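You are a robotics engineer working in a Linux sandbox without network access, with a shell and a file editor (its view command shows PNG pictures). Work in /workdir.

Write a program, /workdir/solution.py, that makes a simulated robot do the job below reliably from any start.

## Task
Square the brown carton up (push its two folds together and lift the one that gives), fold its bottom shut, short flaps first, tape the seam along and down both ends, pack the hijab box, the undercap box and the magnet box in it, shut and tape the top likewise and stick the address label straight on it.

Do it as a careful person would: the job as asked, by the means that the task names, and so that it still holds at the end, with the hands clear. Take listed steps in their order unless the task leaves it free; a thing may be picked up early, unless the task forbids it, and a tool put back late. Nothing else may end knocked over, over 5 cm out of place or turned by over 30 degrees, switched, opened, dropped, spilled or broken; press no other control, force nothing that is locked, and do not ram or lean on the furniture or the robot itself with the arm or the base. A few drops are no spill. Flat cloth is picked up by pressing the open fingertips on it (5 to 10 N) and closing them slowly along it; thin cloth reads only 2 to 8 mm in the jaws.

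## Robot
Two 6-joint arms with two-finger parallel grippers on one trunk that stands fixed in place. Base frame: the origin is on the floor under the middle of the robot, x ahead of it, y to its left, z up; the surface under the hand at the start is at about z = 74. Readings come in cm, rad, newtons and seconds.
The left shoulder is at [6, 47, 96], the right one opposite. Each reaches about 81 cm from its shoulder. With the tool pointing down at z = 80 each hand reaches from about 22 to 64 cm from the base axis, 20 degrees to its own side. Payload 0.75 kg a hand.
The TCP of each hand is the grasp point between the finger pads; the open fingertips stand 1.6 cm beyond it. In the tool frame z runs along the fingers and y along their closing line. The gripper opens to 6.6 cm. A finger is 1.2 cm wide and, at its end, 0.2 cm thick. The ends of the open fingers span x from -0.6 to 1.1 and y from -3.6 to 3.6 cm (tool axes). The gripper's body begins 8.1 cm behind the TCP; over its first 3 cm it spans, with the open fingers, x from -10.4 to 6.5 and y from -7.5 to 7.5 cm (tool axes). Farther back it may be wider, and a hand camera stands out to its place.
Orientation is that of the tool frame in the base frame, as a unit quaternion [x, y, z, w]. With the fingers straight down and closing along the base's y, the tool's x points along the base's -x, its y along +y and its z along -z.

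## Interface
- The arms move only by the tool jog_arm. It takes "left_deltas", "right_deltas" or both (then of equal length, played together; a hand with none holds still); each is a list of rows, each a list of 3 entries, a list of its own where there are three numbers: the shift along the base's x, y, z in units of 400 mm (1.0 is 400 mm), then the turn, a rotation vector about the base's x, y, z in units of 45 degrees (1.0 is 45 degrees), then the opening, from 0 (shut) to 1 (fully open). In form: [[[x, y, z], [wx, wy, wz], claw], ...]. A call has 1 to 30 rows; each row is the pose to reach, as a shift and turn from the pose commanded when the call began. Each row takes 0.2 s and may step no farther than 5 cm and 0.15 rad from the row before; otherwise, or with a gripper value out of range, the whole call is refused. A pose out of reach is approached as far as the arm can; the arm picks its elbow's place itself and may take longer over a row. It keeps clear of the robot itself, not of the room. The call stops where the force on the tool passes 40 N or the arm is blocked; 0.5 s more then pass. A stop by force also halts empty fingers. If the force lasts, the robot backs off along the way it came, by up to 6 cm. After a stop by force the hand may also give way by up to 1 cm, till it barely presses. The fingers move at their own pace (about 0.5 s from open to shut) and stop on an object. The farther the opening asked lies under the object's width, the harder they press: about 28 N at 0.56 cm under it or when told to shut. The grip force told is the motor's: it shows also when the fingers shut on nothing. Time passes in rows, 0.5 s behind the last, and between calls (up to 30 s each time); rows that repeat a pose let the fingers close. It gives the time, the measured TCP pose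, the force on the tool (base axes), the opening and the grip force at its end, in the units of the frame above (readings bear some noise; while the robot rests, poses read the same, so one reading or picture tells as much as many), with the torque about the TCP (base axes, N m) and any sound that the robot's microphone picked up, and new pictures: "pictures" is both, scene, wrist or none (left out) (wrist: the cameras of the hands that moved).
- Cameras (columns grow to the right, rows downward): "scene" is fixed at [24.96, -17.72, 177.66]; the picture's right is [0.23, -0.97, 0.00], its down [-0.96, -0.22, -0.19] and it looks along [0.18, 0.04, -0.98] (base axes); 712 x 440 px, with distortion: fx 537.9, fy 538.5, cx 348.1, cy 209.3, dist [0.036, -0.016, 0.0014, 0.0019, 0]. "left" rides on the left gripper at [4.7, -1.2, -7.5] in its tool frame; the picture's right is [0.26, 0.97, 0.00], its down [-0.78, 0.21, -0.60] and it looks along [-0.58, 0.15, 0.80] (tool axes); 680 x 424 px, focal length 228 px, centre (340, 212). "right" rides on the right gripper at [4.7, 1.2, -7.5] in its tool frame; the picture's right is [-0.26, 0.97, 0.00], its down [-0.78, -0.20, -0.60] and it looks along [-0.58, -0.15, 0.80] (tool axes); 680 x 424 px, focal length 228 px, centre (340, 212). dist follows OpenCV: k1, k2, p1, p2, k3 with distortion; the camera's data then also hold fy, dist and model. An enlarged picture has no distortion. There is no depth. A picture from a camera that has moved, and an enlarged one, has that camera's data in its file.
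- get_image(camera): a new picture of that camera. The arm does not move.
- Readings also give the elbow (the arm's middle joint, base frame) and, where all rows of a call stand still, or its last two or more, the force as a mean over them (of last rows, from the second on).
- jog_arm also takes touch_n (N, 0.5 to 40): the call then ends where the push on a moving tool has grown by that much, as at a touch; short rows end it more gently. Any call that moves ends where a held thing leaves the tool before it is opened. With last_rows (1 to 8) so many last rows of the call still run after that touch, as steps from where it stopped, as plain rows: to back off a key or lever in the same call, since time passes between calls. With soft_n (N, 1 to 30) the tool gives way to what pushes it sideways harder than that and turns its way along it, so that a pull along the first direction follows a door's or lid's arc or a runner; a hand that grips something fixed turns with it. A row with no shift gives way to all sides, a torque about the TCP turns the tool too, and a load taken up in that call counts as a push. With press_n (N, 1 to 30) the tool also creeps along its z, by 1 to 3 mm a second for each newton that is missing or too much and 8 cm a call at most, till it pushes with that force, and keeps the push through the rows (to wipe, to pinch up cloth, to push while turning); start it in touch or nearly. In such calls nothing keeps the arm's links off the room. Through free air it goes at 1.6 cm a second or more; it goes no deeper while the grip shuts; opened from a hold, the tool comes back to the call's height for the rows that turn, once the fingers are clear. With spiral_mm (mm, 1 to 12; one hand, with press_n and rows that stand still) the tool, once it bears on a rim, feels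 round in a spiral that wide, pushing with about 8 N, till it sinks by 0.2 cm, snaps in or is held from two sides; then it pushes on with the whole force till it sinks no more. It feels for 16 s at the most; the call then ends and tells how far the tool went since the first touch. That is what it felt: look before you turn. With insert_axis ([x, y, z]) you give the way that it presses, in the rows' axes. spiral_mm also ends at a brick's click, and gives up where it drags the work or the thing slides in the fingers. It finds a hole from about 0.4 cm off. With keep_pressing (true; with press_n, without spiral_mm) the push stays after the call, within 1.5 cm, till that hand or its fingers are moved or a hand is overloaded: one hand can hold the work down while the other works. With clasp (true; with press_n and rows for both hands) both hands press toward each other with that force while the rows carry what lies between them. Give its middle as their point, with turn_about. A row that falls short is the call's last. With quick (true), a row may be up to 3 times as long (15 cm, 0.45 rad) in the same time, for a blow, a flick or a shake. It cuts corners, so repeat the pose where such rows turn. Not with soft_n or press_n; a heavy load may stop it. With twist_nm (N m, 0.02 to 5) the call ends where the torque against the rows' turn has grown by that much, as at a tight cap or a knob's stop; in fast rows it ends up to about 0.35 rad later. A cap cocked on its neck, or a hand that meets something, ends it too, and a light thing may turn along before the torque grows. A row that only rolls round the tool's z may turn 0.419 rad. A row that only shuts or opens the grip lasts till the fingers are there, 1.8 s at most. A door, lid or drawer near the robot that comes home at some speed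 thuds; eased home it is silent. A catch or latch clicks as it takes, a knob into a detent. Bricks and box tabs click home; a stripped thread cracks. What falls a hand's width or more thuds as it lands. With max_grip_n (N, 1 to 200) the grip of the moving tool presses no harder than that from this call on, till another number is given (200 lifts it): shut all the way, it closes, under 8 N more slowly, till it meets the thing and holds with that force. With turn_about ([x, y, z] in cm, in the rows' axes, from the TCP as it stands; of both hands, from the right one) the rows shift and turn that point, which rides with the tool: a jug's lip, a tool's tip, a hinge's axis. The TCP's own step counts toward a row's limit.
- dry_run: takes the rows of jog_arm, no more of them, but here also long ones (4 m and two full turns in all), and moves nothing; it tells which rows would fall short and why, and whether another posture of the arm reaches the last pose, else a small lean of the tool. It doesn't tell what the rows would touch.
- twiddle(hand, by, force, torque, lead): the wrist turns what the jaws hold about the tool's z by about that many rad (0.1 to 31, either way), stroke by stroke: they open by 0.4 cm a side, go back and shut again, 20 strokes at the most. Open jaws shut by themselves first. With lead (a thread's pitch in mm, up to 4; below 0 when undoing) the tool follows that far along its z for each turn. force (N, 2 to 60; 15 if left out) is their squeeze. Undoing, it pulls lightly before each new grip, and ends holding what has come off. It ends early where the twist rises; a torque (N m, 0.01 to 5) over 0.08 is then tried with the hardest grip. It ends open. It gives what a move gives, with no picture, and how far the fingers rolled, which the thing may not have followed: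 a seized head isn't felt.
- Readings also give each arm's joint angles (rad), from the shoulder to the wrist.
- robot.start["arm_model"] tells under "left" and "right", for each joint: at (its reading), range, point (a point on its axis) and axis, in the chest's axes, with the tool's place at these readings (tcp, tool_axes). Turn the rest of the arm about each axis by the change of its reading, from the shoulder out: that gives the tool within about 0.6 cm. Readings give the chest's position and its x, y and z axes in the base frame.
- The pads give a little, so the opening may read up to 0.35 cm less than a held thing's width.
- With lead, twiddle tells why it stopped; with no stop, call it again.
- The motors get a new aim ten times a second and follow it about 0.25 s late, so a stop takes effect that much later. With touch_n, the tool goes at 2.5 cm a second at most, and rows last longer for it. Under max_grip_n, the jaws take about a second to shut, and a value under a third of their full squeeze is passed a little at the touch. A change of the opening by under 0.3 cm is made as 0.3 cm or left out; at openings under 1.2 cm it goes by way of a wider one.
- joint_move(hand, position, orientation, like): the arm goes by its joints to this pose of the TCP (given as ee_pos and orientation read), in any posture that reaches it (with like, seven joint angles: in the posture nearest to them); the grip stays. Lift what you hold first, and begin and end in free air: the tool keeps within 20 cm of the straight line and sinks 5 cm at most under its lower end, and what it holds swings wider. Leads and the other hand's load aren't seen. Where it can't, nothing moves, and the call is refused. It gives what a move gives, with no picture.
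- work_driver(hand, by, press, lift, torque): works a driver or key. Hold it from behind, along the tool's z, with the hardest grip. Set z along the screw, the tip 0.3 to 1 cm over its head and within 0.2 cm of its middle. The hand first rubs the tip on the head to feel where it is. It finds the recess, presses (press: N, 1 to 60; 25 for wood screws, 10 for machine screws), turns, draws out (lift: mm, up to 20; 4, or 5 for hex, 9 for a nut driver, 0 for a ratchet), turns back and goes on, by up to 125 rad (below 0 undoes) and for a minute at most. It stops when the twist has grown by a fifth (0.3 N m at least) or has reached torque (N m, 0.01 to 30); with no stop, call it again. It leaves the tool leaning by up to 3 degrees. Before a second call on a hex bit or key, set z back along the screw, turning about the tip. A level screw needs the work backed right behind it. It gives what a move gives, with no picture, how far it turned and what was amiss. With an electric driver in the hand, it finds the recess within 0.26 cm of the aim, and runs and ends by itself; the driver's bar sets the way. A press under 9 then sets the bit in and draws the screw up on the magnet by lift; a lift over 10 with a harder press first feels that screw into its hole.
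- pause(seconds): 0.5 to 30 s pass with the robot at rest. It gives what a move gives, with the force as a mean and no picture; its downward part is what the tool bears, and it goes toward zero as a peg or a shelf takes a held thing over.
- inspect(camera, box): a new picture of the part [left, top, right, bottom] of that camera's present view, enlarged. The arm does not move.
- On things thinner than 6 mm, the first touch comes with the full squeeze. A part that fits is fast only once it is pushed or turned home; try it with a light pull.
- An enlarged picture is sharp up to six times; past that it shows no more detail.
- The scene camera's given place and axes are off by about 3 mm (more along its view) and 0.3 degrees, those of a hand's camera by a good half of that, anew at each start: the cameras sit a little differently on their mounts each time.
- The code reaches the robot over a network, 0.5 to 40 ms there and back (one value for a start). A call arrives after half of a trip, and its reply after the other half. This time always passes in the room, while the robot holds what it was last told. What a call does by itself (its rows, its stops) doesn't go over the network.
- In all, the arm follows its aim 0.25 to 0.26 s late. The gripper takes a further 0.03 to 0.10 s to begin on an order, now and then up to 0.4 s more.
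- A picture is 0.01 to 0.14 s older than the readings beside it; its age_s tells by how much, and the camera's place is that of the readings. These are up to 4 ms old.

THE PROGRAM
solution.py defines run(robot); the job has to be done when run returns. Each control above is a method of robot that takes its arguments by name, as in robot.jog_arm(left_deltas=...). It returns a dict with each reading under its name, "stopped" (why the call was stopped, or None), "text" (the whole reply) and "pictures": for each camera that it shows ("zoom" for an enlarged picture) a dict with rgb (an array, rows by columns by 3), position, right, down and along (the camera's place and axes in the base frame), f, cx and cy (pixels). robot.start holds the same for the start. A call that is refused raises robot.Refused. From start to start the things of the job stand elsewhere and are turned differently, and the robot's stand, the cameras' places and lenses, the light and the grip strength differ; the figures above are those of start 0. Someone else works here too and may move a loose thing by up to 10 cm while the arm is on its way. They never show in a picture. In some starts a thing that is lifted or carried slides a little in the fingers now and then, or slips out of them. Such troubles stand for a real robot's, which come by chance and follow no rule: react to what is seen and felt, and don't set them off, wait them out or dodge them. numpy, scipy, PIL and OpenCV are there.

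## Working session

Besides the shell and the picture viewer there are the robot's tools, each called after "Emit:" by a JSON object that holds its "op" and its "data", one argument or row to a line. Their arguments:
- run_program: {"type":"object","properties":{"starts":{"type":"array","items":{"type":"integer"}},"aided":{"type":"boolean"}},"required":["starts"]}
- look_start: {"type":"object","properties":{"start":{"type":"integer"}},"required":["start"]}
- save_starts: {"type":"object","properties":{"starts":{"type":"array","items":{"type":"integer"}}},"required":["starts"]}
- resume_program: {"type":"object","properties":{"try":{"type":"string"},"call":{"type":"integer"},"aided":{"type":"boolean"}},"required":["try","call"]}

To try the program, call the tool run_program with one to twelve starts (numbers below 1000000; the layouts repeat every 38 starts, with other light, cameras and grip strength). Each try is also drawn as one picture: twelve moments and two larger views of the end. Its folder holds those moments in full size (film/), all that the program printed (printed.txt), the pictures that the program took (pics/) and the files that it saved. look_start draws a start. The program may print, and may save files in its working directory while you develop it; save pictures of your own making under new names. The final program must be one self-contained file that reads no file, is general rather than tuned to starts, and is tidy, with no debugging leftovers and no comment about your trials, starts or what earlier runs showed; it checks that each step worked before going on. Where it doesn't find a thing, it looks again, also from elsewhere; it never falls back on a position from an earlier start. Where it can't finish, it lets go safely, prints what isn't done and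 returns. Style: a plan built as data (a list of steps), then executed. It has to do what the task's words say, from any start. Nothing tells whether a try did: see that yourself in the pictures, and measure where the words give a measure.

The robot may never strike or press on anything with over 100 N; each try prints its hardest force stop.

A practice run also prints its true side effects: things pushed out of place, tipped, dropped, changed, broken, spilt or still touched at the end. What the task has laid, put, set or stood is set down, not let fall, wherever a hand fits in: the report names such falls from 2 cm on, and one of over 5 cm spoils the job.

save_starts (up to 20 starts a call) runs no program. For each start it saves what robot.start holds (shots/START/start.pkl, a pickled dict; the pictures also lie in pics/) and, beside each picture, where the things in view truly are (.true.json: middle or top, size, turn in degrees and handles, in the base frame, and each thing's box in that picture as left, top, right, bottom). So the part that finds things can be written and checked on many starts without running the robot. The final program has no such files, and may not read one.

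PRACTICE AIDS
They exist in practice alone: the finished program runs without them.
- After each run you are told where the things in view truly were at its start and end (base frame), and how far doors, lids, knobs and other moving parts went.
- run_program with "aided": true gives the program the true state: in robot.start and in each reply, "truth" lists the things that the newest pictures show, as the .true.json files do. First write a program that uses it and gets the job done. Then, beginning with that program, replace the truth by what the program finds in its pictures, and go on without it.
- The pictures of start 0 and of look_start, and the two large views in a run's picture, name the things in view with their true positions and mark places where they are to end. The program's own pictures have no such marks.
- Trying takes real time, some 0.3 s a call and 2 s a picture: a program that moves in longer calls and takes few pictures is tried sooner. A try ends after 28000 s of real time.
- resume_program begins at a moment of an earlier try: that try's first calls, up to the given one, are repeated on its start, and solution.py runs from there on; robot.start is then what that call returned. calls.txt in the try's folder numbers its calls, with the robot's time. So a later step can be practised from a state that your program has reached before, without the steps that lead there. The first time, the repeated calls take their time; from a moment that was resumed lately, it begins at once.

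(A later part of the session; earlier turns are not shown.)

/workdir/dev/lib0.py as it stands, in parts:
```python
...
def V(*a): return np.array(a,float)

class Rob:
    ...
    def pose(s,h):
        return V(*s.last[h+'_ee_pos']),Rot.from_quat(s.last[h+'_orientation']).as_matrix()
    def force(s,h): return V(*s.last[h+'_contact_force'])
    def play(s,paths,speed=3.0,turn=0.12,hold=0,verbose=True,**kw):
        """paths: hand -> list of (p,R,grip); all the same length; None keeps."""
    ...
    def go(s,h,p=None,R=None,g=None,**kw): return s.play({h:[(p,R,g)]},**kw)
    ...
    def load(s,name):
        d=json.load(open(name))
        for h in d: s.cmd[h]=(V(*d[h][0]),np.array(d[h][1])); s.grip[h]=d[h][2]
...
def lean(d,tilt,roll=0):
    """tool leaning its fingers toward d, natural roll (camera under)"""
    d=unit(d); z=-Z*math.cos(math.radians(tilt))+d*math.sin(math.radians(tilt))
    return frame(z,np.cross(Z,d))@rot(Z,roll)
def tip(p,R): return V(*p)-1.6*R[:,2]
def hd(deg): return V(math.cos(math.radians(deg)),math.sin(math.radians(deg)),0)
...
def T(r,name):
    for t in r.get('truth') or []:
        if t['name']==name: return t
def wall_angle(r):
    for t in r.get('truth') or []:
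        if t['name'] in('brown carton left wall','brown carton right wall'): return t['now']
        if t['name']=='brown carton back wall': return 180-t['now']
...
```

View /workdir/v/a.png

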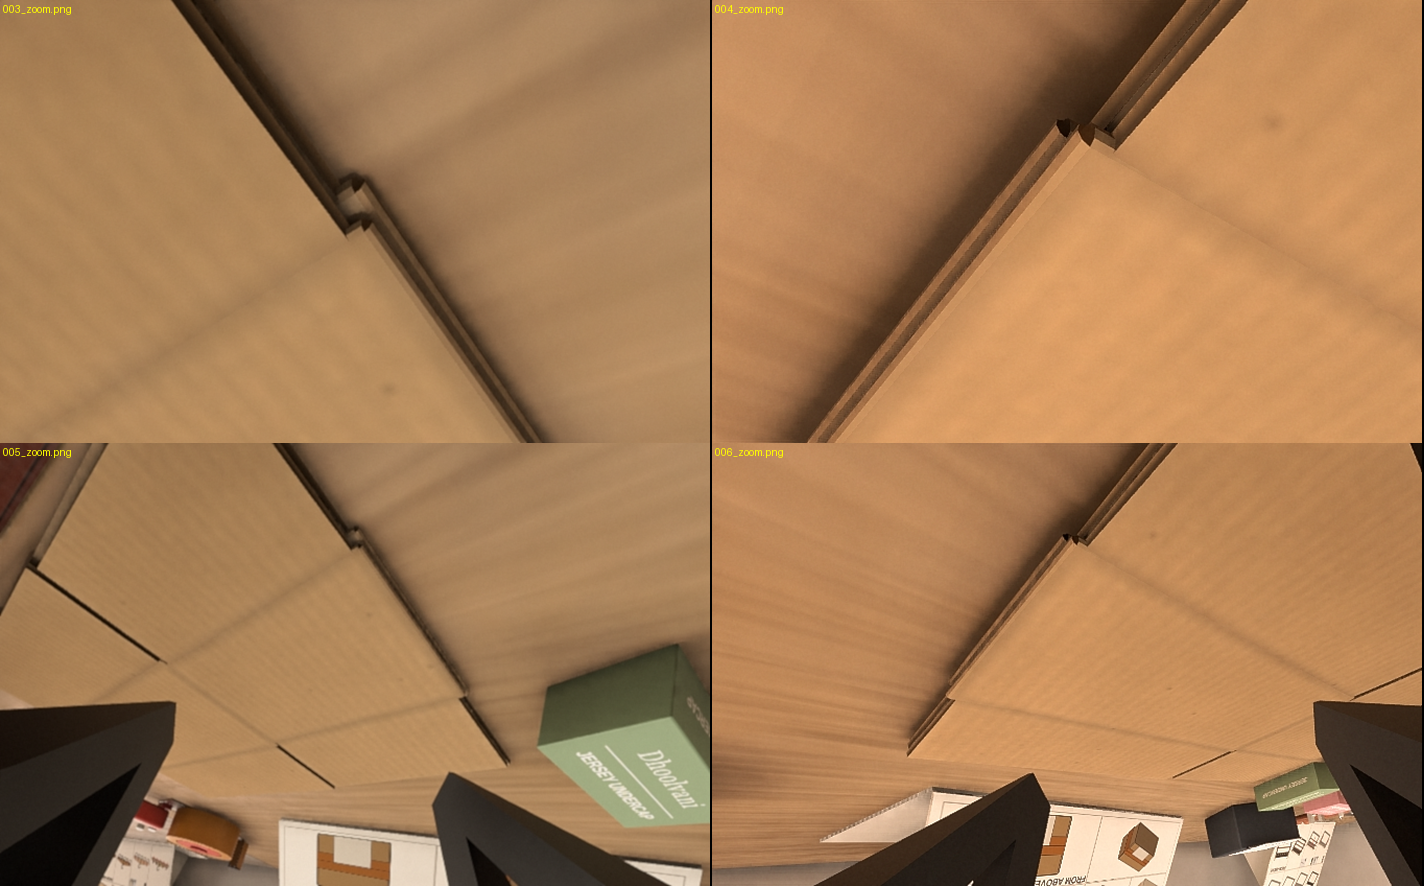

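```bash
cd /workdir; ls; ls runs | tail -5; cat dev/lib0.py; cat dev/kin.py; cat dev/mont.py; cat solution.py
```

```text
dev
pics
runs
shots
solution.py
start0
v
011_start22
012_start22
013_start22
014_start22
015_start22
import time, math, json
import numpy as np, cv2
from scipy.spatial.transform import Rotation as Rot, Slerp
np.set_printoptions(precision=2, suppress=True, linewidth=160)
X,Y,Z=np.eye(3)
def unit(v):
    v=np.asarray(v,float); return v/np.linalg.norm(v)
def rot(axis,deg): return Rot.from_rotvec(unit(axis)*math.radians(deg)).as_matrix()
def rv(R): return Rot.from_matrix(R).as_rotvec()
def frame(z,y):
    z=unit(z); y=np.asarray(y,float); y=unit(y-z*(y@z)); return np.column_stack([np.cross(y,z),y,z])
DOWN=frame(-Z,Y)
def V(*a): return np.array(a,float)

class Rob:
    def __init__(s,robot,cmd=None):
        s.r=robot; s.last=robot.start; s.cmd={}; s.grip={}
        for h in('left','right'):
            s.cmd[h]=s.pose(h); s.grip[h]=1.0 if s.last[h+'_opening']>6.4 else 0.0
        s.t0=time.time()
    def pose(s,h):
        return V(*s.last[h+'_ee_pos']),Rot.from_quat(s.last[h+'_orientation']).as_matrix()
    def force(s,h): return V(*s.last[h+'_contact_force'])
    def play(s,paths,speed=3.0,turn=0.12,hold=0,verbose=True,**kw):
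        """paths: hand -> list of (p,R,grip); all the same length; None keeps."""
        cur={h:(s.cmd[h][0],s.cmd[h][1],s.grip[h]) for h in paths}
        rows={h:[] for h in paths}
        n=len(next(iter(paths.values())))
        for i in range(n):
            tgt={}
            k=1
            for h in paths:
                w=list(paths[h][i])+[None]*3
                p=cur[h][0] if w[0] is None else V(*w[0]); R=cur[h][1] if w[1] is None else w[1]; g=cur[h][2] if w[2] is None else w[2]
                tgt[h]=(p,R,g)
                k=max(k,math.ceil(np.linalg.norm(p-cur[h][0])/speed-1e-6),math.ceil(np.linalg.norm(rv(R@cur[h][1].T))/turn-1e-6))
            for h in paths:
                p0,R0,g0=cur[h]; p,R,g=tgt[h]; d=rv(R@R0.T)
                for j in range(1,k+1):
                    rows[h].append((p0+(p-p0)*j/k,Rot.from_rotvec(d*j/k).as_matrix()@R0,g))
            cur=tgt
        for h in paths: rows[h]+= [rows[h][-1]]*hold
        N=len(next(iter(rows.values())))
        i=0
        while i<N:
            j=min(N,i+30)
            while any(np.linalg.norm(rv(rows[h][m][1]@s.cmd[h][1].T))>3.0 for h in paths for m in range(i,j)): j-=1
            a={h+'_deltas':[[list((p-s.cmd[h][0])/40),list(rv(R@s.cmd[h][1].T)/(math.pi/4)),float(g)] for p,R,g in rows[h][i:j]] for h in paths}
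            t=time.time()
            s.last=s.r.jog_arm(**a,**kw)
            for h in paths:
                s.cmd[h]=rows[h][j-1][:2]; s.grip[h]=rows[h][j-1][2]
            if s.last['stopped']:
                for h in paths: s.cmd[h]=s.pose(h)
            if verbose: s.report(paths,time.time()-t)
            if s.last['stopped']: return False
            i=j
        return True
    def report(s,hands,dt=0):
        for h in hands:
            p,R=s.pose(h)
            print(f"t={s.last['time']:.1f} ({dt:.1f}s) {h[0]} p={p} e={p-s.cmd[h][0]} eR={np.degrees(rv(R@s.cmd[h][1].T)).round(1)} F={s.force(h).round(1)} op={s.last[h+'_opening']}", (s.last['stopped'] or '')[:110], extra(s.last))
    def go(s,h,p=None,R=None,g=None,**kw): return s.play({h:[(p,R,g)]},**kw)
    def save(s,name='cmd.json'):
        json.dump({h:[s.cmd[h][0].tolist(),s.cmd[h][1].tolist(),s.grip[h]] for h in s.cmd},open(name,'w'))
    def load(s,name):
        d=json.load(open(name))
        for h in d: s.cmd[h]=(V(*d[h][0]),np.array(d[h][1])); s.grip[h]=d[h][2]
    def zoom(s,cam,pt,half):
        """zoom picture round a world point"""
        c=s.cams[cam] if hasattr(s,'cams') else None
KNOWN=('time','left_','right_','chest','left joints allow','right joints allow','stop')
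def extra(r):
    return ' | '.join(l for l in r['text'].split('\n') if l and not l.startswith(KNOWN))
def project(c,P):
    d=np.atleast_2d(P)-c['position']; z=d@c['along']; x=d@c['right']/z; y=d@c['down']/z
    if 'dist' in c:
        k1,k2,p1,p2,k3=c['dist']; r2=x*x+y*y; g=1+k1*r2+k2*r2**2+k3*r2**3
        x,y=x*g+2*p1*x*y+p2*(r2+2*x*x), y*g+p1*(r2+2*y*y)+2*p2*x*y
    return np.stack([c['cx']+c['f']*x,c['cy']+c.get('fy',c['f'])*y],-1)
def zoom_scene(robot,cam,pt,half):
    u,v=project(cam,V(*pt))[0]; r=cam['f']*half/((V(*pt)-cam['position'])@cam['along'])
    H,W=440,712
    box=[max(0,u-r*1.6),max(0,v-r),min(W,u+r*1.6),min(H,v+r)]
    return robot.inspect(camera='scene',box=[int(b) for b in box])
def truth(r,pre='brown'):
    for t in r.get('truth') or []:
        if pre in t['name']: print('   ',t['name'],{k:v for k,v in t.items() if k in('centre','yaw','tilt','now','top','foot_top_z')})
def walls(r):
    o=[]
    for t in r.get('truth') or []:
        if t['name']=='brown carton': o.append(f"C{t['centre']} yaw{t['yaw']} tilt{t['tilt']}")
        elif 'brown' in t['name'] and 'now' in t: o.append(''.join(w[0].upper() if i==0 else w[0] for i,w in enumerate(t['name'].split()[2:])) .replace('f','',0)+f"={t['now']:.0f}")
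    print('     ',' '.join(sorted(o)))
def lean(d,tilt,roll=0):
    """tool leaning its fingers toward d, natural roll (camera under)"""
    d=unit(d); z=-Z*math.cos(math.radians(tilt))+d*math.sin(math.radians(tilt))
    return frame(z,np.cross(Z,d))@rot(Z,roll)
def tip(p,R): return V(*p)-1.6*R[:,2]
def hd(deg): return V(math.cos(math.radians(deg)),math.sin(math.radians(deg)),0)
from kin import *
def T(r,name):
    for t in r.get('truth') or []:
        if t['name']==name: return t
def wall_angle(r):
    for t in r.get('truth') or []:
        if t['name'] in('brown carton left wall','brown carton right wall'): return t['now']
        if t['name']=='brown carton back wall': return 180-t['now']
CAM={'left':(V(4.7,-1.2,-7.5),V(.26,.97,0),V(-.78,.21,-.6),V(-.58,.15,.8)),'right':(V(4.7,1.2,-7.5),V(-.26,.97,0),V(-.78,-.2,-.6),V(-.58,-.15,.8))}
def wcam(b,h):
    p,R=b.pose(h); c=CAM[h]
    return dict(position=p+R@c[0],right=R@unit(c[1]),down=R@unit(c[2]),along=R@unit(c[3]),f=228.,cx=340.,cy=212.)
def zoom_wrist(b,h,pt,half):
    u,v=project(wcam(b,h),V(*pt))[0]
    return b.r.inspect(camera=h,box=[int(max(0,u-half*1.6)),int(max(0,v-half)),int(min(680,u+half*1.6)),int(min(424,v+half))])
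import math, numpy as np
SH={'left':np.array([6,47,96.]),'right':np.array([6,-47,96.])}
SG={'left':-1,'right':1}
L1=math.hypot(30,6); A1=math.atan2(6,30); L2=30.0; L3=20.0
LO=np.array([-3.05,-1.81,0.035,-3.05,-1.83,-3.05]); HI=np.array([3.05,1.22,3.10,3.05,2.19,3.05])
def Rz(a): c,s=math.cos(a),math.sin(a); return np.array([[c,-s,0],[s,c,0],[0,0,1]])
def Ry(a): c,s=math.cos(a),math.sin(a); return np.array([[c,0,s],[0,1,0],[-s,0,c]])
def ik(h,p,R,near=None):
    w=np.asarray(p)-L3*R[:,2]-SH[h]; a=math.atan2(w[1],w[0]); r=math.hypot(w[0],w[1]); d=math.hypot(r,w[2])
    slack=L1+L2-d; d=min(d,L1+L2-1e-6)
    el=math.acos((d*d-L1*L1-L2*L2)/(2*L1*L2))
    q2=math.atan2(r,w[2])-math.atan2(L2*math.sin(el),L1+L2*math.cos(el))-A1; q4=el+A1
    M=(Rz(a)@Ry(q2+q4)).T@R; b=math.acos(np.clip(M[2,2],-1,1)); q5=math.atan2(M[1,2],M[0,2]); q7=math.atan2(M[2,1],-M[2,0])
    s=SG[h]; wrap=lambda x:(x+math.pi)%(2*math.pi)-math.pi
    sols=[np.array([s*a,q2,q4,s*q5,b,s*q7]),np.array([s*a,q2,q4,s*wrap(q5+math.pi),-b,s*wrap(q7+math.pi)])]
    if near is None: return sols[0],slack
    for q in sols:
        for i in(3,5): q[i]=near[i]+wrap(q[i]-near[i])
    return min(sols,key=lambda q:np.abs(q-near).sum()),slack
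def joints(r,h): return np.delete(np.array(r[h+'_joint angles']),2)
def links(h,q):
    R1=Rz(SG[h]*q[0]); e=SH[h]+R1@Ry(q[1])@[6,0,30]; return e,e+R1@Ry(q[1]+q[2])@[0,0,30]
#!/usr/bin/env python3
"""mont.py RUN [cols] [scale] [pattern|a:b ...] -> v/a.png"""
import sys,glob,os
from PIL import Image, ImageDraw
run=sys.argv[1]
ds=sorted(glob.glob('/workdir/runs/*'))
d=ds[-1] if run=='last' else [x for x in ds if os.path.basename(x).startswith(run)][0]
cols=int(sys.argv[2]) if len(sys.argv)>2 else 3
sc=float(sys.argv[3]) if len(sys.argv)>3 else 1
fs=[f for f in sorted(glob.glob(d+'/pics/*.png')) if not os.path.basename(f).startswith('000')]
if len(sys.argv)>4:
    o=[]
    for a in sys.argv[4:]:
        if ':' in a: o+=fs[slice(*[int(x) if x else None for x in a.split(':')])]
        elif a.lstrip('-').isdigit(): o.append(fs[int(a)])
        else: o+=sorted(glob.glob(d+'/'+a))
    fs=o
w,h=int(712*sc),int(443*sc)
W=Image.new('RGB',(w*cols,h*((len(fs)+cols-1)//cols)))
for i,f in enumerate(fs):
    im=Image.open(f).convert('RGB'); k=min(w/im.width,h/im.height); im=im.resize((int(im.width*k),int(im.height*k)),Image.LANCZOS)
    ImageDraw.Draw(im).text((3,3),os.path.basename(f),fill=(255,255,0)); W.paste(im,((i%cols)*w,(i//cols)*h))
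W.save('/workdir/v/a.png'); print(d,len(fs))
import sys; sys.path.insert(0,'/workdir/dev')
from lib0 import *
def run(robot):
    b=Rob(robot); cam=robot.start['pictures']['scene']; q=dict(verbose=False)
    c=V(38.6,-7.2,74); u=hd(-85); n=np.cross(Z,u); A=c-11*u; C=c+26*u
    RL=lean(hd(-60),45); RR=lean(hd(60),45)
    b.play({'left':[(tip(A-8*n-0*u+10*Z,RL),RL,1)],'right':[(tip(C-8*n+0*u+10*Z,RR),RR,1)]},**q)
    b.play({'left':[(tip(A-7*n+2.2*Z,RL),RL,1)],'right':[(tip(C-7*n+2.2*Z,RR),RR,1)]},**q)
    zoom_wrist(b,'left',A-5*n+.4*Z,50); zoom_wrist(b,'right',C-5*n+.8*Z,50)
    zoom_wrist(b,'left',A-5*n+.4*Z,120); zoom_wrist(b,'right',C-5*n+.8*Z,120)
```

View /workdir/start0/pics/000_scene.png

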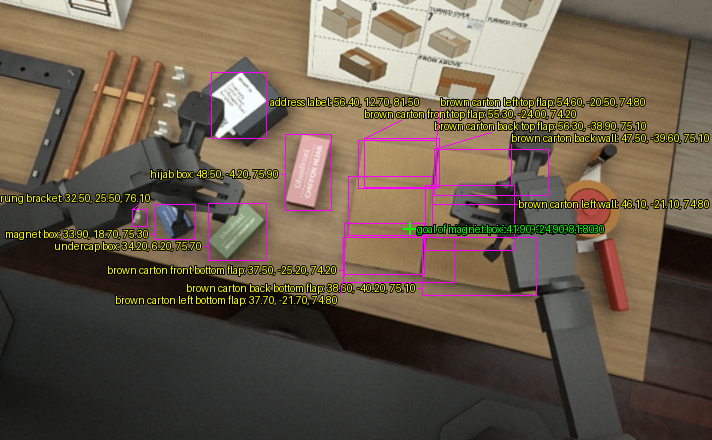

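```bash
cd /workdir; ls shots/0 shots/0/pics; python3 - <<'E'
import json
d=json.load(open('/workdir/shots/0/pics/000_scene.true.json'))
print(type(d), d.keys() if isinstance(d,dict) else len(d))
L=d if isinstance(d,list) else d.get('things') or list(d.values())[0]
for t in L: print(json.dumps(t)[:330])
E
pip list 2>/dev/null | head -40
```

```text
shots/0:
pics
start.pkl

shots/0/pics:
000_left.json
000_left.png
000_left.true.json
000_right.json
000_right.png
000_right.true.json
000_scene.json
000_scene.png
000_scene.true.json
<class 'dict'> dict_keys(['time_s', 'things'])
{"name": "brown carton", "centre": [46.4, -24.6, 74.2], "size": [22.0, 10.1, 0.4], "yaw": -86.0, "tilt": 0, "foot_top_z": [74.0, 74.3]}
{"name": "hijab box", "centre": [48.5, -4.2, 75.9], "size": [13.5, 5.5, 3.8], "yaw": 1.0, "tilt": 0, "foot_top_z": [74.0, 77.8], "box": [285, 134, 331, 210]}
{"name": "brown carton inside", "top": [41.9, -24.9, 81.8], "size": [20.8, 13.8], "yaw": -86.0}
{"name": "undercap box", "centre": [34.2, 6.2, 75.7], "size": [10.0, 5.0, 3.4], "yaw": -29.0, "tilt": 0, "foot_top_z": [74.0, 77.4], "box": [208, 203, 266, 260]}
{"name": "magnet box", "centre": [33.9, 18.7, 75.3], "size": [6.5, 4.5, 2.6], "yaw": 44.0, "tilt": 0, "foot_top_z": [74.0, 76.6], "box": [155, 204, 195, 239]}
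{"name": "address label", "centre": [56.4, 12.7, 81.5], "size": [7.6, 11.4, 0.0], "yaw": -126.0, "tilt": 0, "foot_top_z": [81.4, 81.6], "box": [211, 72, 266, 138]}
{"name": "brown carton back bottom flap", "centre": [38.6, -40.2, 75.1], "handles": [[35.9, -44.0, 75.1]], "moves": "turns", "axis": [0.07, -1.0, 0.0], "pivot": [42.4, -39.9, 75.1], "now": 0.0, "shut_open": [90.0, 0.0], "box": [422, 237, 536, 295]}
{"name": "brown carton back wall", "centre": [47.5, -39.6, 75.1], "moves": "turns", "axis": [-1.0, -0.07, 0.0], "pivot": [48.2, -50.5, 74.9], "now": 178.0, "shut_open": [90.0, 0.0], "box": [425, 185, 514, 250]}
{"name": "brown carton front bottom flap", "centre": [37.5, -25.2, 74.2], "handles": [[34.3, -21.9, 74.2]], "moves": "turns", "axis": [-0.07, 1.0, 0.0], "pivot": [41.3, -25.0, 74.2], "now": 0.0, "shut_open": [90.0, 0.0], "box": [343, 237, 455, 282]}
{"name": "brown carton left bottom flap", "centre": [37.7, -21.7, 74.8], "handles": [[34.9, -24.3, 74.9]], "moves": "turns", "axis": [0.07, -1.0, 0.03], "pivot": [41.5, -21.4, 74.8], "now": 0.0, "shut_open": [90.0, 0.0], "box": [344, 223, 424, 274]}
{"name": "brown carton back top flap", "centre": [56.3, -38.9, 75.1], "handles": [[59.3, -38.7, 75.1]], "moves": "turns", "axis": [-0.07, 1.0, 0.0], "pivot": [52.5, -39.2, 75.1], "now": 0.0, "shut_open": [90.0, 0.0], "box": [434, 149, 548, 195]}
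{"name": "brown carton left wall", "centre": [46.1, -21.1, 74.8], "moves": "turns", "axis": [-1.0, -0.07, 0.0], "pivot": [46.7, -28.6, 74.9], "now": 2.0, "shut_open": [90.0, 0.0], "box": [348, 176, 432, 235]}
{"name": "rung bracket", "centre": [32.5, 25.5, 76.1], "size": [1.6, 2.6, 4.2], "yaw": -94.0, "tilt": 0, "foot_top_z": [74.0, 78.2], "box": [132, 209, 147, 226]}
{"name": "rung bracket", "centre": [38.3, 25.5, 76.1], "size": [1.6, 2.6, 4.2], "yaw": -90.0, "tilt": 0, "foot_top_z": [74.0, 78.2]}
{"name": "brown carton front top flap", "centre": [55.3, -24.0, 74.2], "handles": [[58.2, -23.8, 74.2]], "moves": "turns", "axis": [0.07, -1.0, 0.0], "pivot": [51.4, -24.2, 74.2], "now": 0.0, "shut_open": [90.0, 0.0], "box": [364, 138, 439, 187]}
{"name": "brown carton left top flap", "centre": [54.6, -20.5, 74.8], "handles": [[57.6, -20.3, 74.8]], "moves": "turns", "axis": [-0.07, 1.0, -0.03], "pivot": [50.8, -20.8, 74.8], "now": 0.0, "shut_open": [90.0, 0.0], "box": [358, 140, 436, 188]}
```

```bash
cd /workdir; cat > dev/layouts.py <<'E'
import json,glob,pickle,numpy as np,cv2,math
def things(s):
    o={}
    for f in sorted(glob.glob(f'/workdir/shots/{s}/pics/*.true.json')):
        for t in json.load(open(f))['things']:
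            o[(t['name'],tuple(t.get('centre',t.get('top'))))]=t
    return list(o.values())
def get(s,n):
    for t in things(s):
        if t['name']==n: return t
if __name__=='__main__':
    k=2.1; W,H=int(125*k),int(75*k)
    im=np.full((H*7,W*6,3),255,np.uint8)
    names=set()
    for s in range(38):
        ox,oy=(s%6)*W,(s//6)*H
        P=lambda x,y:(int(ox+(55-y)*k),int(oy+(88-x)*k))
        cv2.rectangle(im,(ox,oy),(ox+W,oy+H),(0,0,0),1); cv2.putText(im,str(s),(ox+3,oy+12),0,.45,(0,0,0))
        cv2.line(im,P(26,55),P(26,-70),(200,200,200)); cv2.line(im,P(20,0),P(80,0),(220,220,220))
        for t in things(s):
            names.add(t['name'])
            if 'size' not in t or 'centre' not in t: continue
            c=np.array(t['centre'][:2]); a=math.radians(t.get('yaw',0)); u=np.array([math.cos(a),math.sin(a)]); n=np.array([-u[1],u[0]]); sx,sy=t['size'][:2]
            col={'hijab box':(180,120,255),'undercap box':(0,160,0),'magnet box':(255,0,0),'address label':(0,0,0),'tape gun':(0,0,255)}.get(t['name'],(150,150,150))
            if t['name']=='brown carton': c=c+7.5*u; sx,sy=37,25.3; col=(0,110,180)
            cv2.polylines(im,[np.array([P(*(c+u*sx/2*i+n*sy/2*j)) for i,j in((1,1),(1,-1),(-1,-1),(-1,1))])],True,col,1,cv2.LINE_AA)
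    cv2.imwrite('/workdir/v/a.png',im); print(names)
E
python3 dev/layouts.py
```

```text
{'brown carton left wall', 'brown carton right wall', 'brown carton back bottom flap', 'undercap box', 'brown carton right bottom flap', 'brown carton front bottom flap', 'brown carton front top flap', 'rung bracket', 'brown carton left top flap', 'brown carton', 'rung', 'brown carton inside', 'brown carton right top flap', 'brown carton left bottom flap', 'brown carton back top flap', 'magnet box', 'red tape gun', 'address label', 'hijab box', 'label feeder', 'brown carton back wall'}
```

View /workdir/v/a.png

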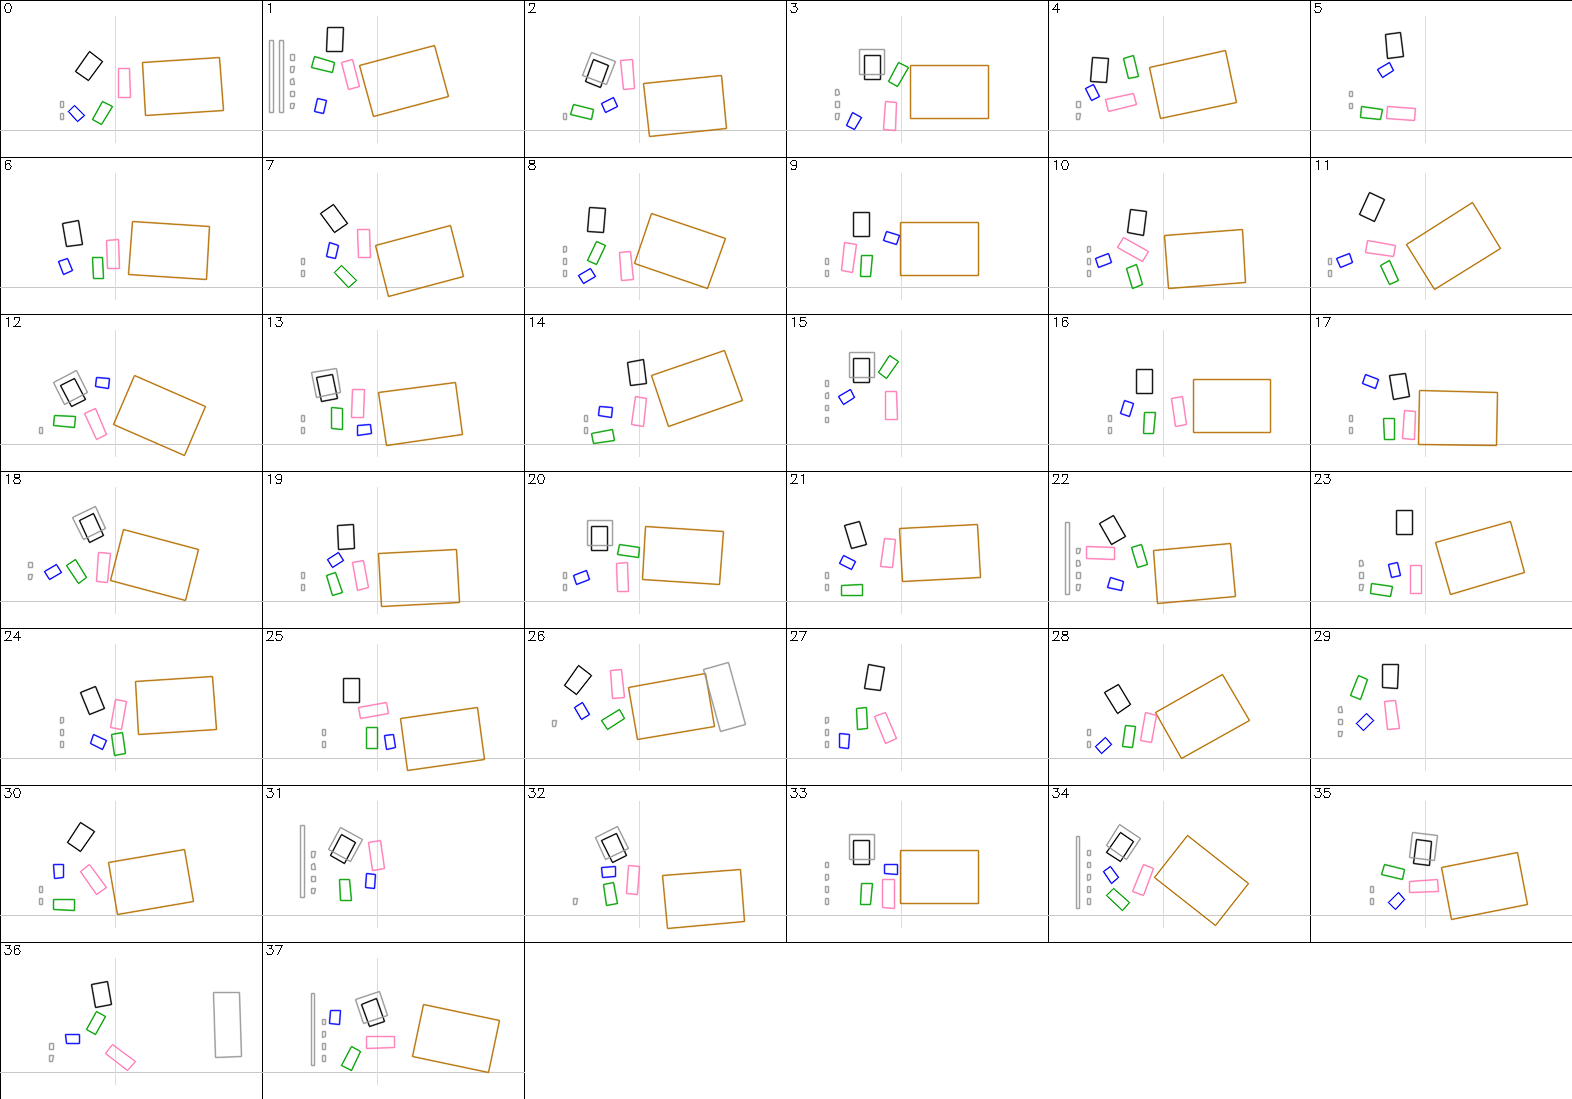

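```bash
cd /workdir; cat >> dev/lib0.py <<'E'
def look(b):
    r=b.r.get_image(camera='scene'); return r
def carton(r):
    t=T(r,'brown carton')
    if t: return V(*t['centre']),t['yaw'],t['tilt']
    t=T(r,'brown carton left wall')
    return None
def settle(b,hs,n=1):
    """hs: hand->target position; corrects the command by the measured error"""
    for _ in range(n):
        b.play({h:[(b.cmd[h][0]+np.clip(p-b.pose(h)[0],-1.5,1.5),None,None)] for h,p in hs.items()},verbose=False)
E
cat > solution.py <<'E'
import sys; sys.path.insert(0,'/workdir/dev')
from lib0 import *
def run(robot):
    b=Rob(robot); q=dict(verbose=False)
    variants=[(28,0,.0,14,0,.6),(28,0,.6,19,0,.6),(22,0,.6,10,0,.6),(35,0,.6,14,0,.0)]
    r=robot.start
    for (ll,lr,lg,rl,rr,rg) in variants:
        c,yaw,_=carton(r); c[2]=74; u=hd(yaw); A=c-11.3*u; C=c+26.3*u
        RL=lean(u,ll,lr); RR=lean(-u,rl,rr)
        b.play({'left':[(tip(A-1.8*u+7*Z,RL),RL,lg),(tip(A-1.8*u+1.5*Z,RL),RL,lg)],'right':[(tip(C+1.8*u+7*Z,RR),RR,rg),(tip(C+1.8*u+1.5*Z,RR),RR,rg)]},**q)
        for h in('left','right'):
            b.go(h,b.cmd[h][0]-3*Z,speed=.3,touch_n=4,**q)
            print(h,'touch',(b.pose(h)[0]+1.6*b.pose(h)[1][:,2])[2].round(2),b.force(h),bool(b.last['stopped']))
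        pL=b.pose('left')[0]; pR=b.pose('right')[0]
        b.play({'left':[(pL+2.5*u,RL,None)],'right':[(pR-4.5*u+.1*Z,RR,None)]},speed=.7,**q)
        def rep(tag):
            r=look(b); eL=b.cmd['left'][0]-b.pose('left')[0]; eR=b.cmd['right'][0]-b.pose('right')[0]
            t=T(r,'brown carton'); 
            print(tag,f"ang={wall_angle(r)} tilt={t and t['tilt']} eL={eL@u:.1f},{eL[2]:.1f} eR={-eR@u:.1f},{eR[2]:.1f} FL={-b.force('left')@u:.0f},{b.force('left')[2]:.0f} FR={b.force('right')@u:.0f},{b.force('right')[2]:.0f} zL={b.pose('left')[0][2]-pL[2]:.1f} zR={b.pose('right')[0][2]-pR[2]:.1f}",(b.last['stopped'] or '')[:30]); return r
        print('== variant',(ll,lr,lg,rl,rr,rg)); rep('push')
        b.play({'right':[(b.cmd['right'][0]+4*Z-.6*u,None,None)]},speed=.6,**q); r=rep('lift')
        for k in range(7):
            if (wall_angle(r) or 0)>6: break
            b.play({'left':[(b.cmd['left'][0]+.5*u,None,None)],'right':[(b.cmd['right'][0]-.7*u,None,None)]},speed=.6,**q); r=rep('more')
        b.play({'left':[(pL-1*u+.5*Z,None,None),(pL-1*u+8*Z,None,None)],'right':[(pR+1*u+.5*Z,None,None),(pR+1*u+8*Z,None,None)]},speed=1.5,**q)
        r=look(b); print('rest',wall_angle(r))
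E
```

```text
(no output)
```

Emit:
{"op": "run_program", "data": {
  "starts": [22],
  "aided": true
}}

```text
start 22: the program ran to its end; ended at 75 s after 92 calls; force stops 0; side effects: none; picture: runs/016_start22/film.png
truly, at the start (base frame, cm): brown carton middle [38.6, -7.2, 74.2], turned -85.0 degrees; hijab box middle [48.9, 30.0, 75.9], turned -92.0 degrees; brown carton inside top [34.2, -7.5, 81.8], turned -85.0 degrees; undercap box middle [47.6, 11.6, 75.7], turned 17.0 degrees; magnet box middle [34.1, 22.8, 75.3], turned -104.0 degrees; address label middle [60.0, 24.3, 81.5], turned -60.0 degrees; rung bracket middle [38.3, 40.5, 76.1], turned -90.0 degrees; brown carton left bottom flap middle [29.9, -4.4, 74.8], turned to 0.0 degrees (shut 90.0, open 0.0); brown carton front bottom flap middle [29.8, -7.9, 74.2], turned to 0.0 degrees (shut 90.0, open 0.0); rung bracket middle [44.1, 40.5, 76.1], turned -86.0 degrees; brown carton left wall middle [38.4, -3.7, 74.8], turned to 2.0 degrees (shut 90.0, open 0.0); rung bracket middle [32.5, 40.5, 76.1], turned -94.0 degrees; rung bracket middle [49.9, 40.5, 76.1], turned -94.0 degrees; brown carton back bottom flap middle [31.0, -22.8, 75.1], turned to 0.0 degrees (shut 90.0, open 0.0); brown carton back wall middle [39.9, -22.1, 75.1], turned to 178.0 degrees (shut 90.0, open 0.0); rung middle [46.5, 45.7, 75.9], turned 0.0 degrees
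truly, at the end (base frame, cm): brown carton middle [38.6, -4.2, 74.2], turned -82.0 degrees; hijab box middle [48.9, 30.0, 75.9], turned -92.0 degrees; brown carton inside top [34.2, -4.8, 81.8], turned -82.0 degrees; undercap box middle [47.6, 11.6, 75.7], turned 17.0 degrees; magnet box middle [34.1, 22.8, 75.3], turned -104.0 degrees; address label middle [60.0, 24.3, 81.5], turned -60.0 degrees; brown carton left wall middle [38.1, -0.7, 74.8], turned to 2.0 degrees (shut 90.0, open 0.0); brown carton left top flap middle [46.5, 0.5, 74.8], turned to 0.0 degrees (shut 90.0, open 0.0); brown carton left bottom flap middle [29.7, -1.9, 74.8], turned to 0.0 degrees (shut 90.0, open 0.0); brown carton right wall middle [41.2, -22.6, 74.4], turned to 2.0 degrees (shut 90.0, open 0.0); brown carton front top flap middle [47.4, -3.0, 74.2], turned to 0.0 degrees (shut 90.0, open 0.0); brown carton front bottom flap middle [29.8, -5.5, 74.2], turned to 0.0 degrees (shut 90.0, open 0.0); brown carton right bottom flap middle [32.8, -23.7, 74.4], turned to -0.0 degrees (shut 90.0, open 0.0); brown carton right top flap middle [49.6, -21.3, 74.4], turned to -0.0 degrees (shut 90.0, open 0.0); brown carton back wall middle [40.7, -19.1, 75.1], turned to 178.0 degrees (shut 90.0, open 0.0); brown carton back bottom flap middle [31.9, -20.3, 75.1], turned to 0.0 degrees (shut 90.0, open 0.0)
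truly, parts that move: brown carton left bottom flap turns from 90 (shut) to 0 (open) degrees: 0 at the start, 0 to 0 on the way, 0 at the end; brown carton front bottom flap turns from 90 (shut) to 0 (open) degrees: 0 at the start, 0 to 0 on the way, 0 at the end; brown carton left wall turns from 90 (shut) to 0 (open) degrees: 2 at the start, 2 to 2 on the way, 2 at the end; brown carton back bottom flap turns from 90 (shut) to 0 (open) degrees: 0 at the start, 0 to 0 on the way, 0 at the end; brown carton back wall turns from 90 (shut) to 0 (open) degrees: 178 at the start, 178 to 178 on the way, 178 at the end; brown carton left top flap turns from 90 (shut) to 0 (open) degrees: 0 at the start, 0 to 0 on the way, 0 at the end; brown carton back top flap turns from 90 (shut) to 0 (open) degrees: 0 at the start, 0 to 0 on the way, 0 at the end; brown carton front top flap turns from 90 (shut) to 0 (open) degrees: 0 at the start, 0 to 0 on the way, 0 at the end
ilt=0 eL=0.2,-0.4 eR=0.2,-0.2 FL=10,7 FR=4,3 zL=0.4 zR=4.3 
more ang=2.0 tilt=0 eL=0.3,-0.4 eR=0.2,-0.2 FL=10,6 FR=4,2 zL=0.4 zR=4.3 
rest 2.0
left touch 74.04 [-3.1  3.   1.8] True
right touch 75.82 [-0.6  0.5 -1.5] True
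== variant (28, 0, 0.6, 19, 0, 0.6)
push ang=2.0 tilt=0 eL=0.1,-0.2 eR=0.2,0.0 FL=10,4 FR=2,1 zL=0.2 zR=0.1 
lift ang=2.0 tilt=0 eL=0.1,-0.2 eR=0.2,0.8 FL=9,4 FR=0,-9 zL=0.2 zR=3.3 
more ang=2.0 tilt=0 eL=0.1,-0.3 eR=0.2,0.6 FL=10,5 FR=0,-6 zL=0.3 zR=3.5 
more ang=2.0 tilt=0 eL=0.2,-0.3 eR=0.2,0.5 FL=11,5 FR=1,-5 zL=0.3 zR=3.6 
more ang=2.0 tilt=0 eL=0.2,-0.3 eR=0.3,0.4 FL=10,5 FR=1,-2 zL=0.3 zR=3.7 
more ang=2.0 tilt=0 eL=0.2,-0.4 eR=0.2,0.3 FL=11,6 FR=1,-2 zL=0.4 zR=3.8 
more ang=2.0 tilt=0 eL=0.3,-0.4 eR=0.2,0.1 FL=12,5 FR=2,-3 zL=0.4 zR=4.0 
more ang=2.0 tilt=0 eL=0.3,-0.4 eR=0.3,-0.0 FL=11,6 FR=3,1 zL=0.4 zR=4.1 
more ang=2.0 tilt=0 eL=0.3,-0.4 eR=0.3,-0.2 FL=13,7 FR=3,4 zL=0.4 zR=4.3 
rest 2.0
left touch 74.73 [-1.5  1.3 -3.9] True
right touch 75.9 [ 0.3  0.1 -3.7] True
== variant (22, 0, 0.6, 10, 0, 0.6)
push ang=2.0 tilt=0 eL=0.2,-0.3 eR=0.2,-0.2 FL=12,4 FR=1,0 zL=0.3 zR=0.3 
lift ang=2.0 tilt=0 eL=0.0,-0.4 eR=0.2,0.6 FL=9,3 FR=-0,-9 zL=0.4 zR=3.5 
more ang=2.0 tilt=0 eL=0.1,-0.4 eR=0.2,0.5 FL=13,4 FR=1,-5 zL=0.4 zR=3.6 
more ang=2.0 tilt=0 eL=0.2,-0.4 eR=0.3,0.4 FL=12,4 FR=0,-4 zL=0.4 zR=3.7 
more ang=2.0 tilt=0 eL=0.2,-0.3 eR=0.2,0.2 FL=12,3 FR=2,-4 zL=0.3 zR=3.9 
more ang=2.0 tilt=0 eL=0.1,-0.3 eR=0.2,0.1 FL=13,4 FR=1,-2 zL=0.3 zR=4.0 
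more ang=2.0 tilt=0 eL=0.2,-0.3 eR=0.2,-0.1 FL=14,4 FR=3,1 zL=0.3 zR=4.2 
more ang=2.0 tilt=0 eL=0.2,-0.4 eR=0.1,-0.2 FL=13,3 FR=3,3 zL=0.4 zR=4.2 
more ang=2.0 tilt=0 eL=0.1,-0.3 eR=0.2,-0.2 FL=14,3 FR=3,2 zL=0.3 zR=4.3 
rest 2.0
left touch 75.29 [ 2.  -1.7 -5. ] True
right touch 75.56 [ 4.3  0.7 -4.8] True
== variant (35, 0, 0.6, 14, 0, 0.0)
push ang=2.0 tilt=0 eL=0.3,-0.1 eR=0.1,-0.3 FL=8,4 FR=2,3 zL=0.1 zR=0.4 
lift ang=2.0 tilt=0 eL=0.3,-0.2 eR=0.2,0.6 FL=7,5 FR=0,-9 zL=0.2 zR=3.5 
more ang=2.0 tilt=0 eL=0.4,-0.3 eR=0.2,0.5 FL=8,5 FR=1,-5 zL=0.3 zR=3.6 
more ang=2.0 tilt=0 eL=0.4,-0.1 eR=0.3,0.5 FL=9,5 FR=1,-6 zL=0.1 zR=3.6 
more ang=2.0 tilt=0 eL=0.4,-0.1 eR=0.3,0.3 FL=8,4 FR=1,-3 zL=0.1 zR=3.8 
more ang=2.0 tilt=0 eL=0.4,-0.2 eR=0.3,0.1 FL=9,4 FR=2,-1 zL=0.2 zR=4.0 
more ang=2.0 tilt=0 eL=0.4,-0.1 eR=0.3,0.0 FL=8,5 FR=2,0 zL=0.1 zR=4.1 
more ang=2.0 tilt=0 eL=0.4,-0.0 eR=0.3,-0.2 FL=9,5 FR=2,2 zL=0.0 zR=4.3 
more ang=2.0 tilt=0 eL=0.3,-0.0 eR=0.3,-0.3 FL=9,4 FR=3,3 zL=0.0 zR=4.4 
rest 2.0
```

```bash
cd /workdir; cat > solution.py <<'E'
import sys; sys.path.insert(0,'/workdir/dev')
from lib0 import *
def run(robot):
    b=Rob(robot); q=dict(verbose=False)
    variants=[(28,0,.0,14,0,.6),(28,0,.6,19,0,.6),(22,0,.6,10,0,.6),(35,0,.6,14,0,.0)]
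    r=robot.start
    for (ll,lr,lg,rl,rr,rg) in variants:
        c,yaw,_=carton(r); c[2]=74; u=hd(yaw); A=c-11.3*u; C=c+26.3*u
        RL=lean(u,ll,lr); RR=lean(-u,rl,rr)
        b.play({'left':[(tip(A-1.5*u+7*Z,RL),RL,lg),(tip(A-1.5*u+1.5*Z,RL),RL,lg)],'right':[(tip(C+1.8*u+7*Z,RR),RR,rg),(tip(C+1.8*u+1.5*Z,RR),RR,rg)]},**q)
        b.play({h:[(b.cmd[h][0]-2.5*Z,None,None)] for h in b.cmd},speed=.6,**q)
        pL=b.pose('left')[0]; pR=b.pose('right')[0]
        print('== variant',(ll,lr,lg,rl,rr,rg),[(b.pose(h)[0]+1.6*b.pose(h)[1][:,2])[2].round(2) for h in b.cmd])
        b.play({'left':[(pL+2.5*u-.5*Z,RL,None)],'right':[(pR-4.5*u-.4*Z,RR,None)]},speed=.7,**q)
        def rep(tag):
            r=look(b); eL=b.cmd['left'][0]-b.pose('left')[0]; eR=b.cmd['right'][0]-b.pose('right')[0]
            t=T(r,'brown carton'); 
            print(tag,f"a={wall_angle(r)} t={t and t['tilt']} e={eL@u:.1f},{-eR@u:.1f} F={-b.force('left')@u:.0f},{b.force('right')@u:.0f} z={b.pose('left')[0][2]-pL[2]:.1f},{b.pose('right')[0][2]-pR[2]:.1f}",(b.last['stopped'] or '')[:30]); return r
        rep('push')
        b.play({'right':[(b.cmd['right'][0]+4.5*Z-.6*u,None,None)]},speed=.6,**q); r=rep('lift')
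        for k in range(6):
            if (wall_angle(r) or 0)>6: break
            b.play({'left':[(b.cmd['left'][0]+.5*u,None,None)],'right':[(b.cmd['right'][0]-.7*u,None,None)]},speed=.6,**q); r=rep('more')
        b.play({'left':[(pL-1*u+.5*Z,None,None),(pL-1*u+8*Z,None,None)],'right':[(pR+1*u+.5*Z,None,None),(pR+1*u+8*Z,None,None)]},speed=1.5,**q)
        r=look(b); print('rest',wall_angle(r))
E
```

```text
(no output)
```

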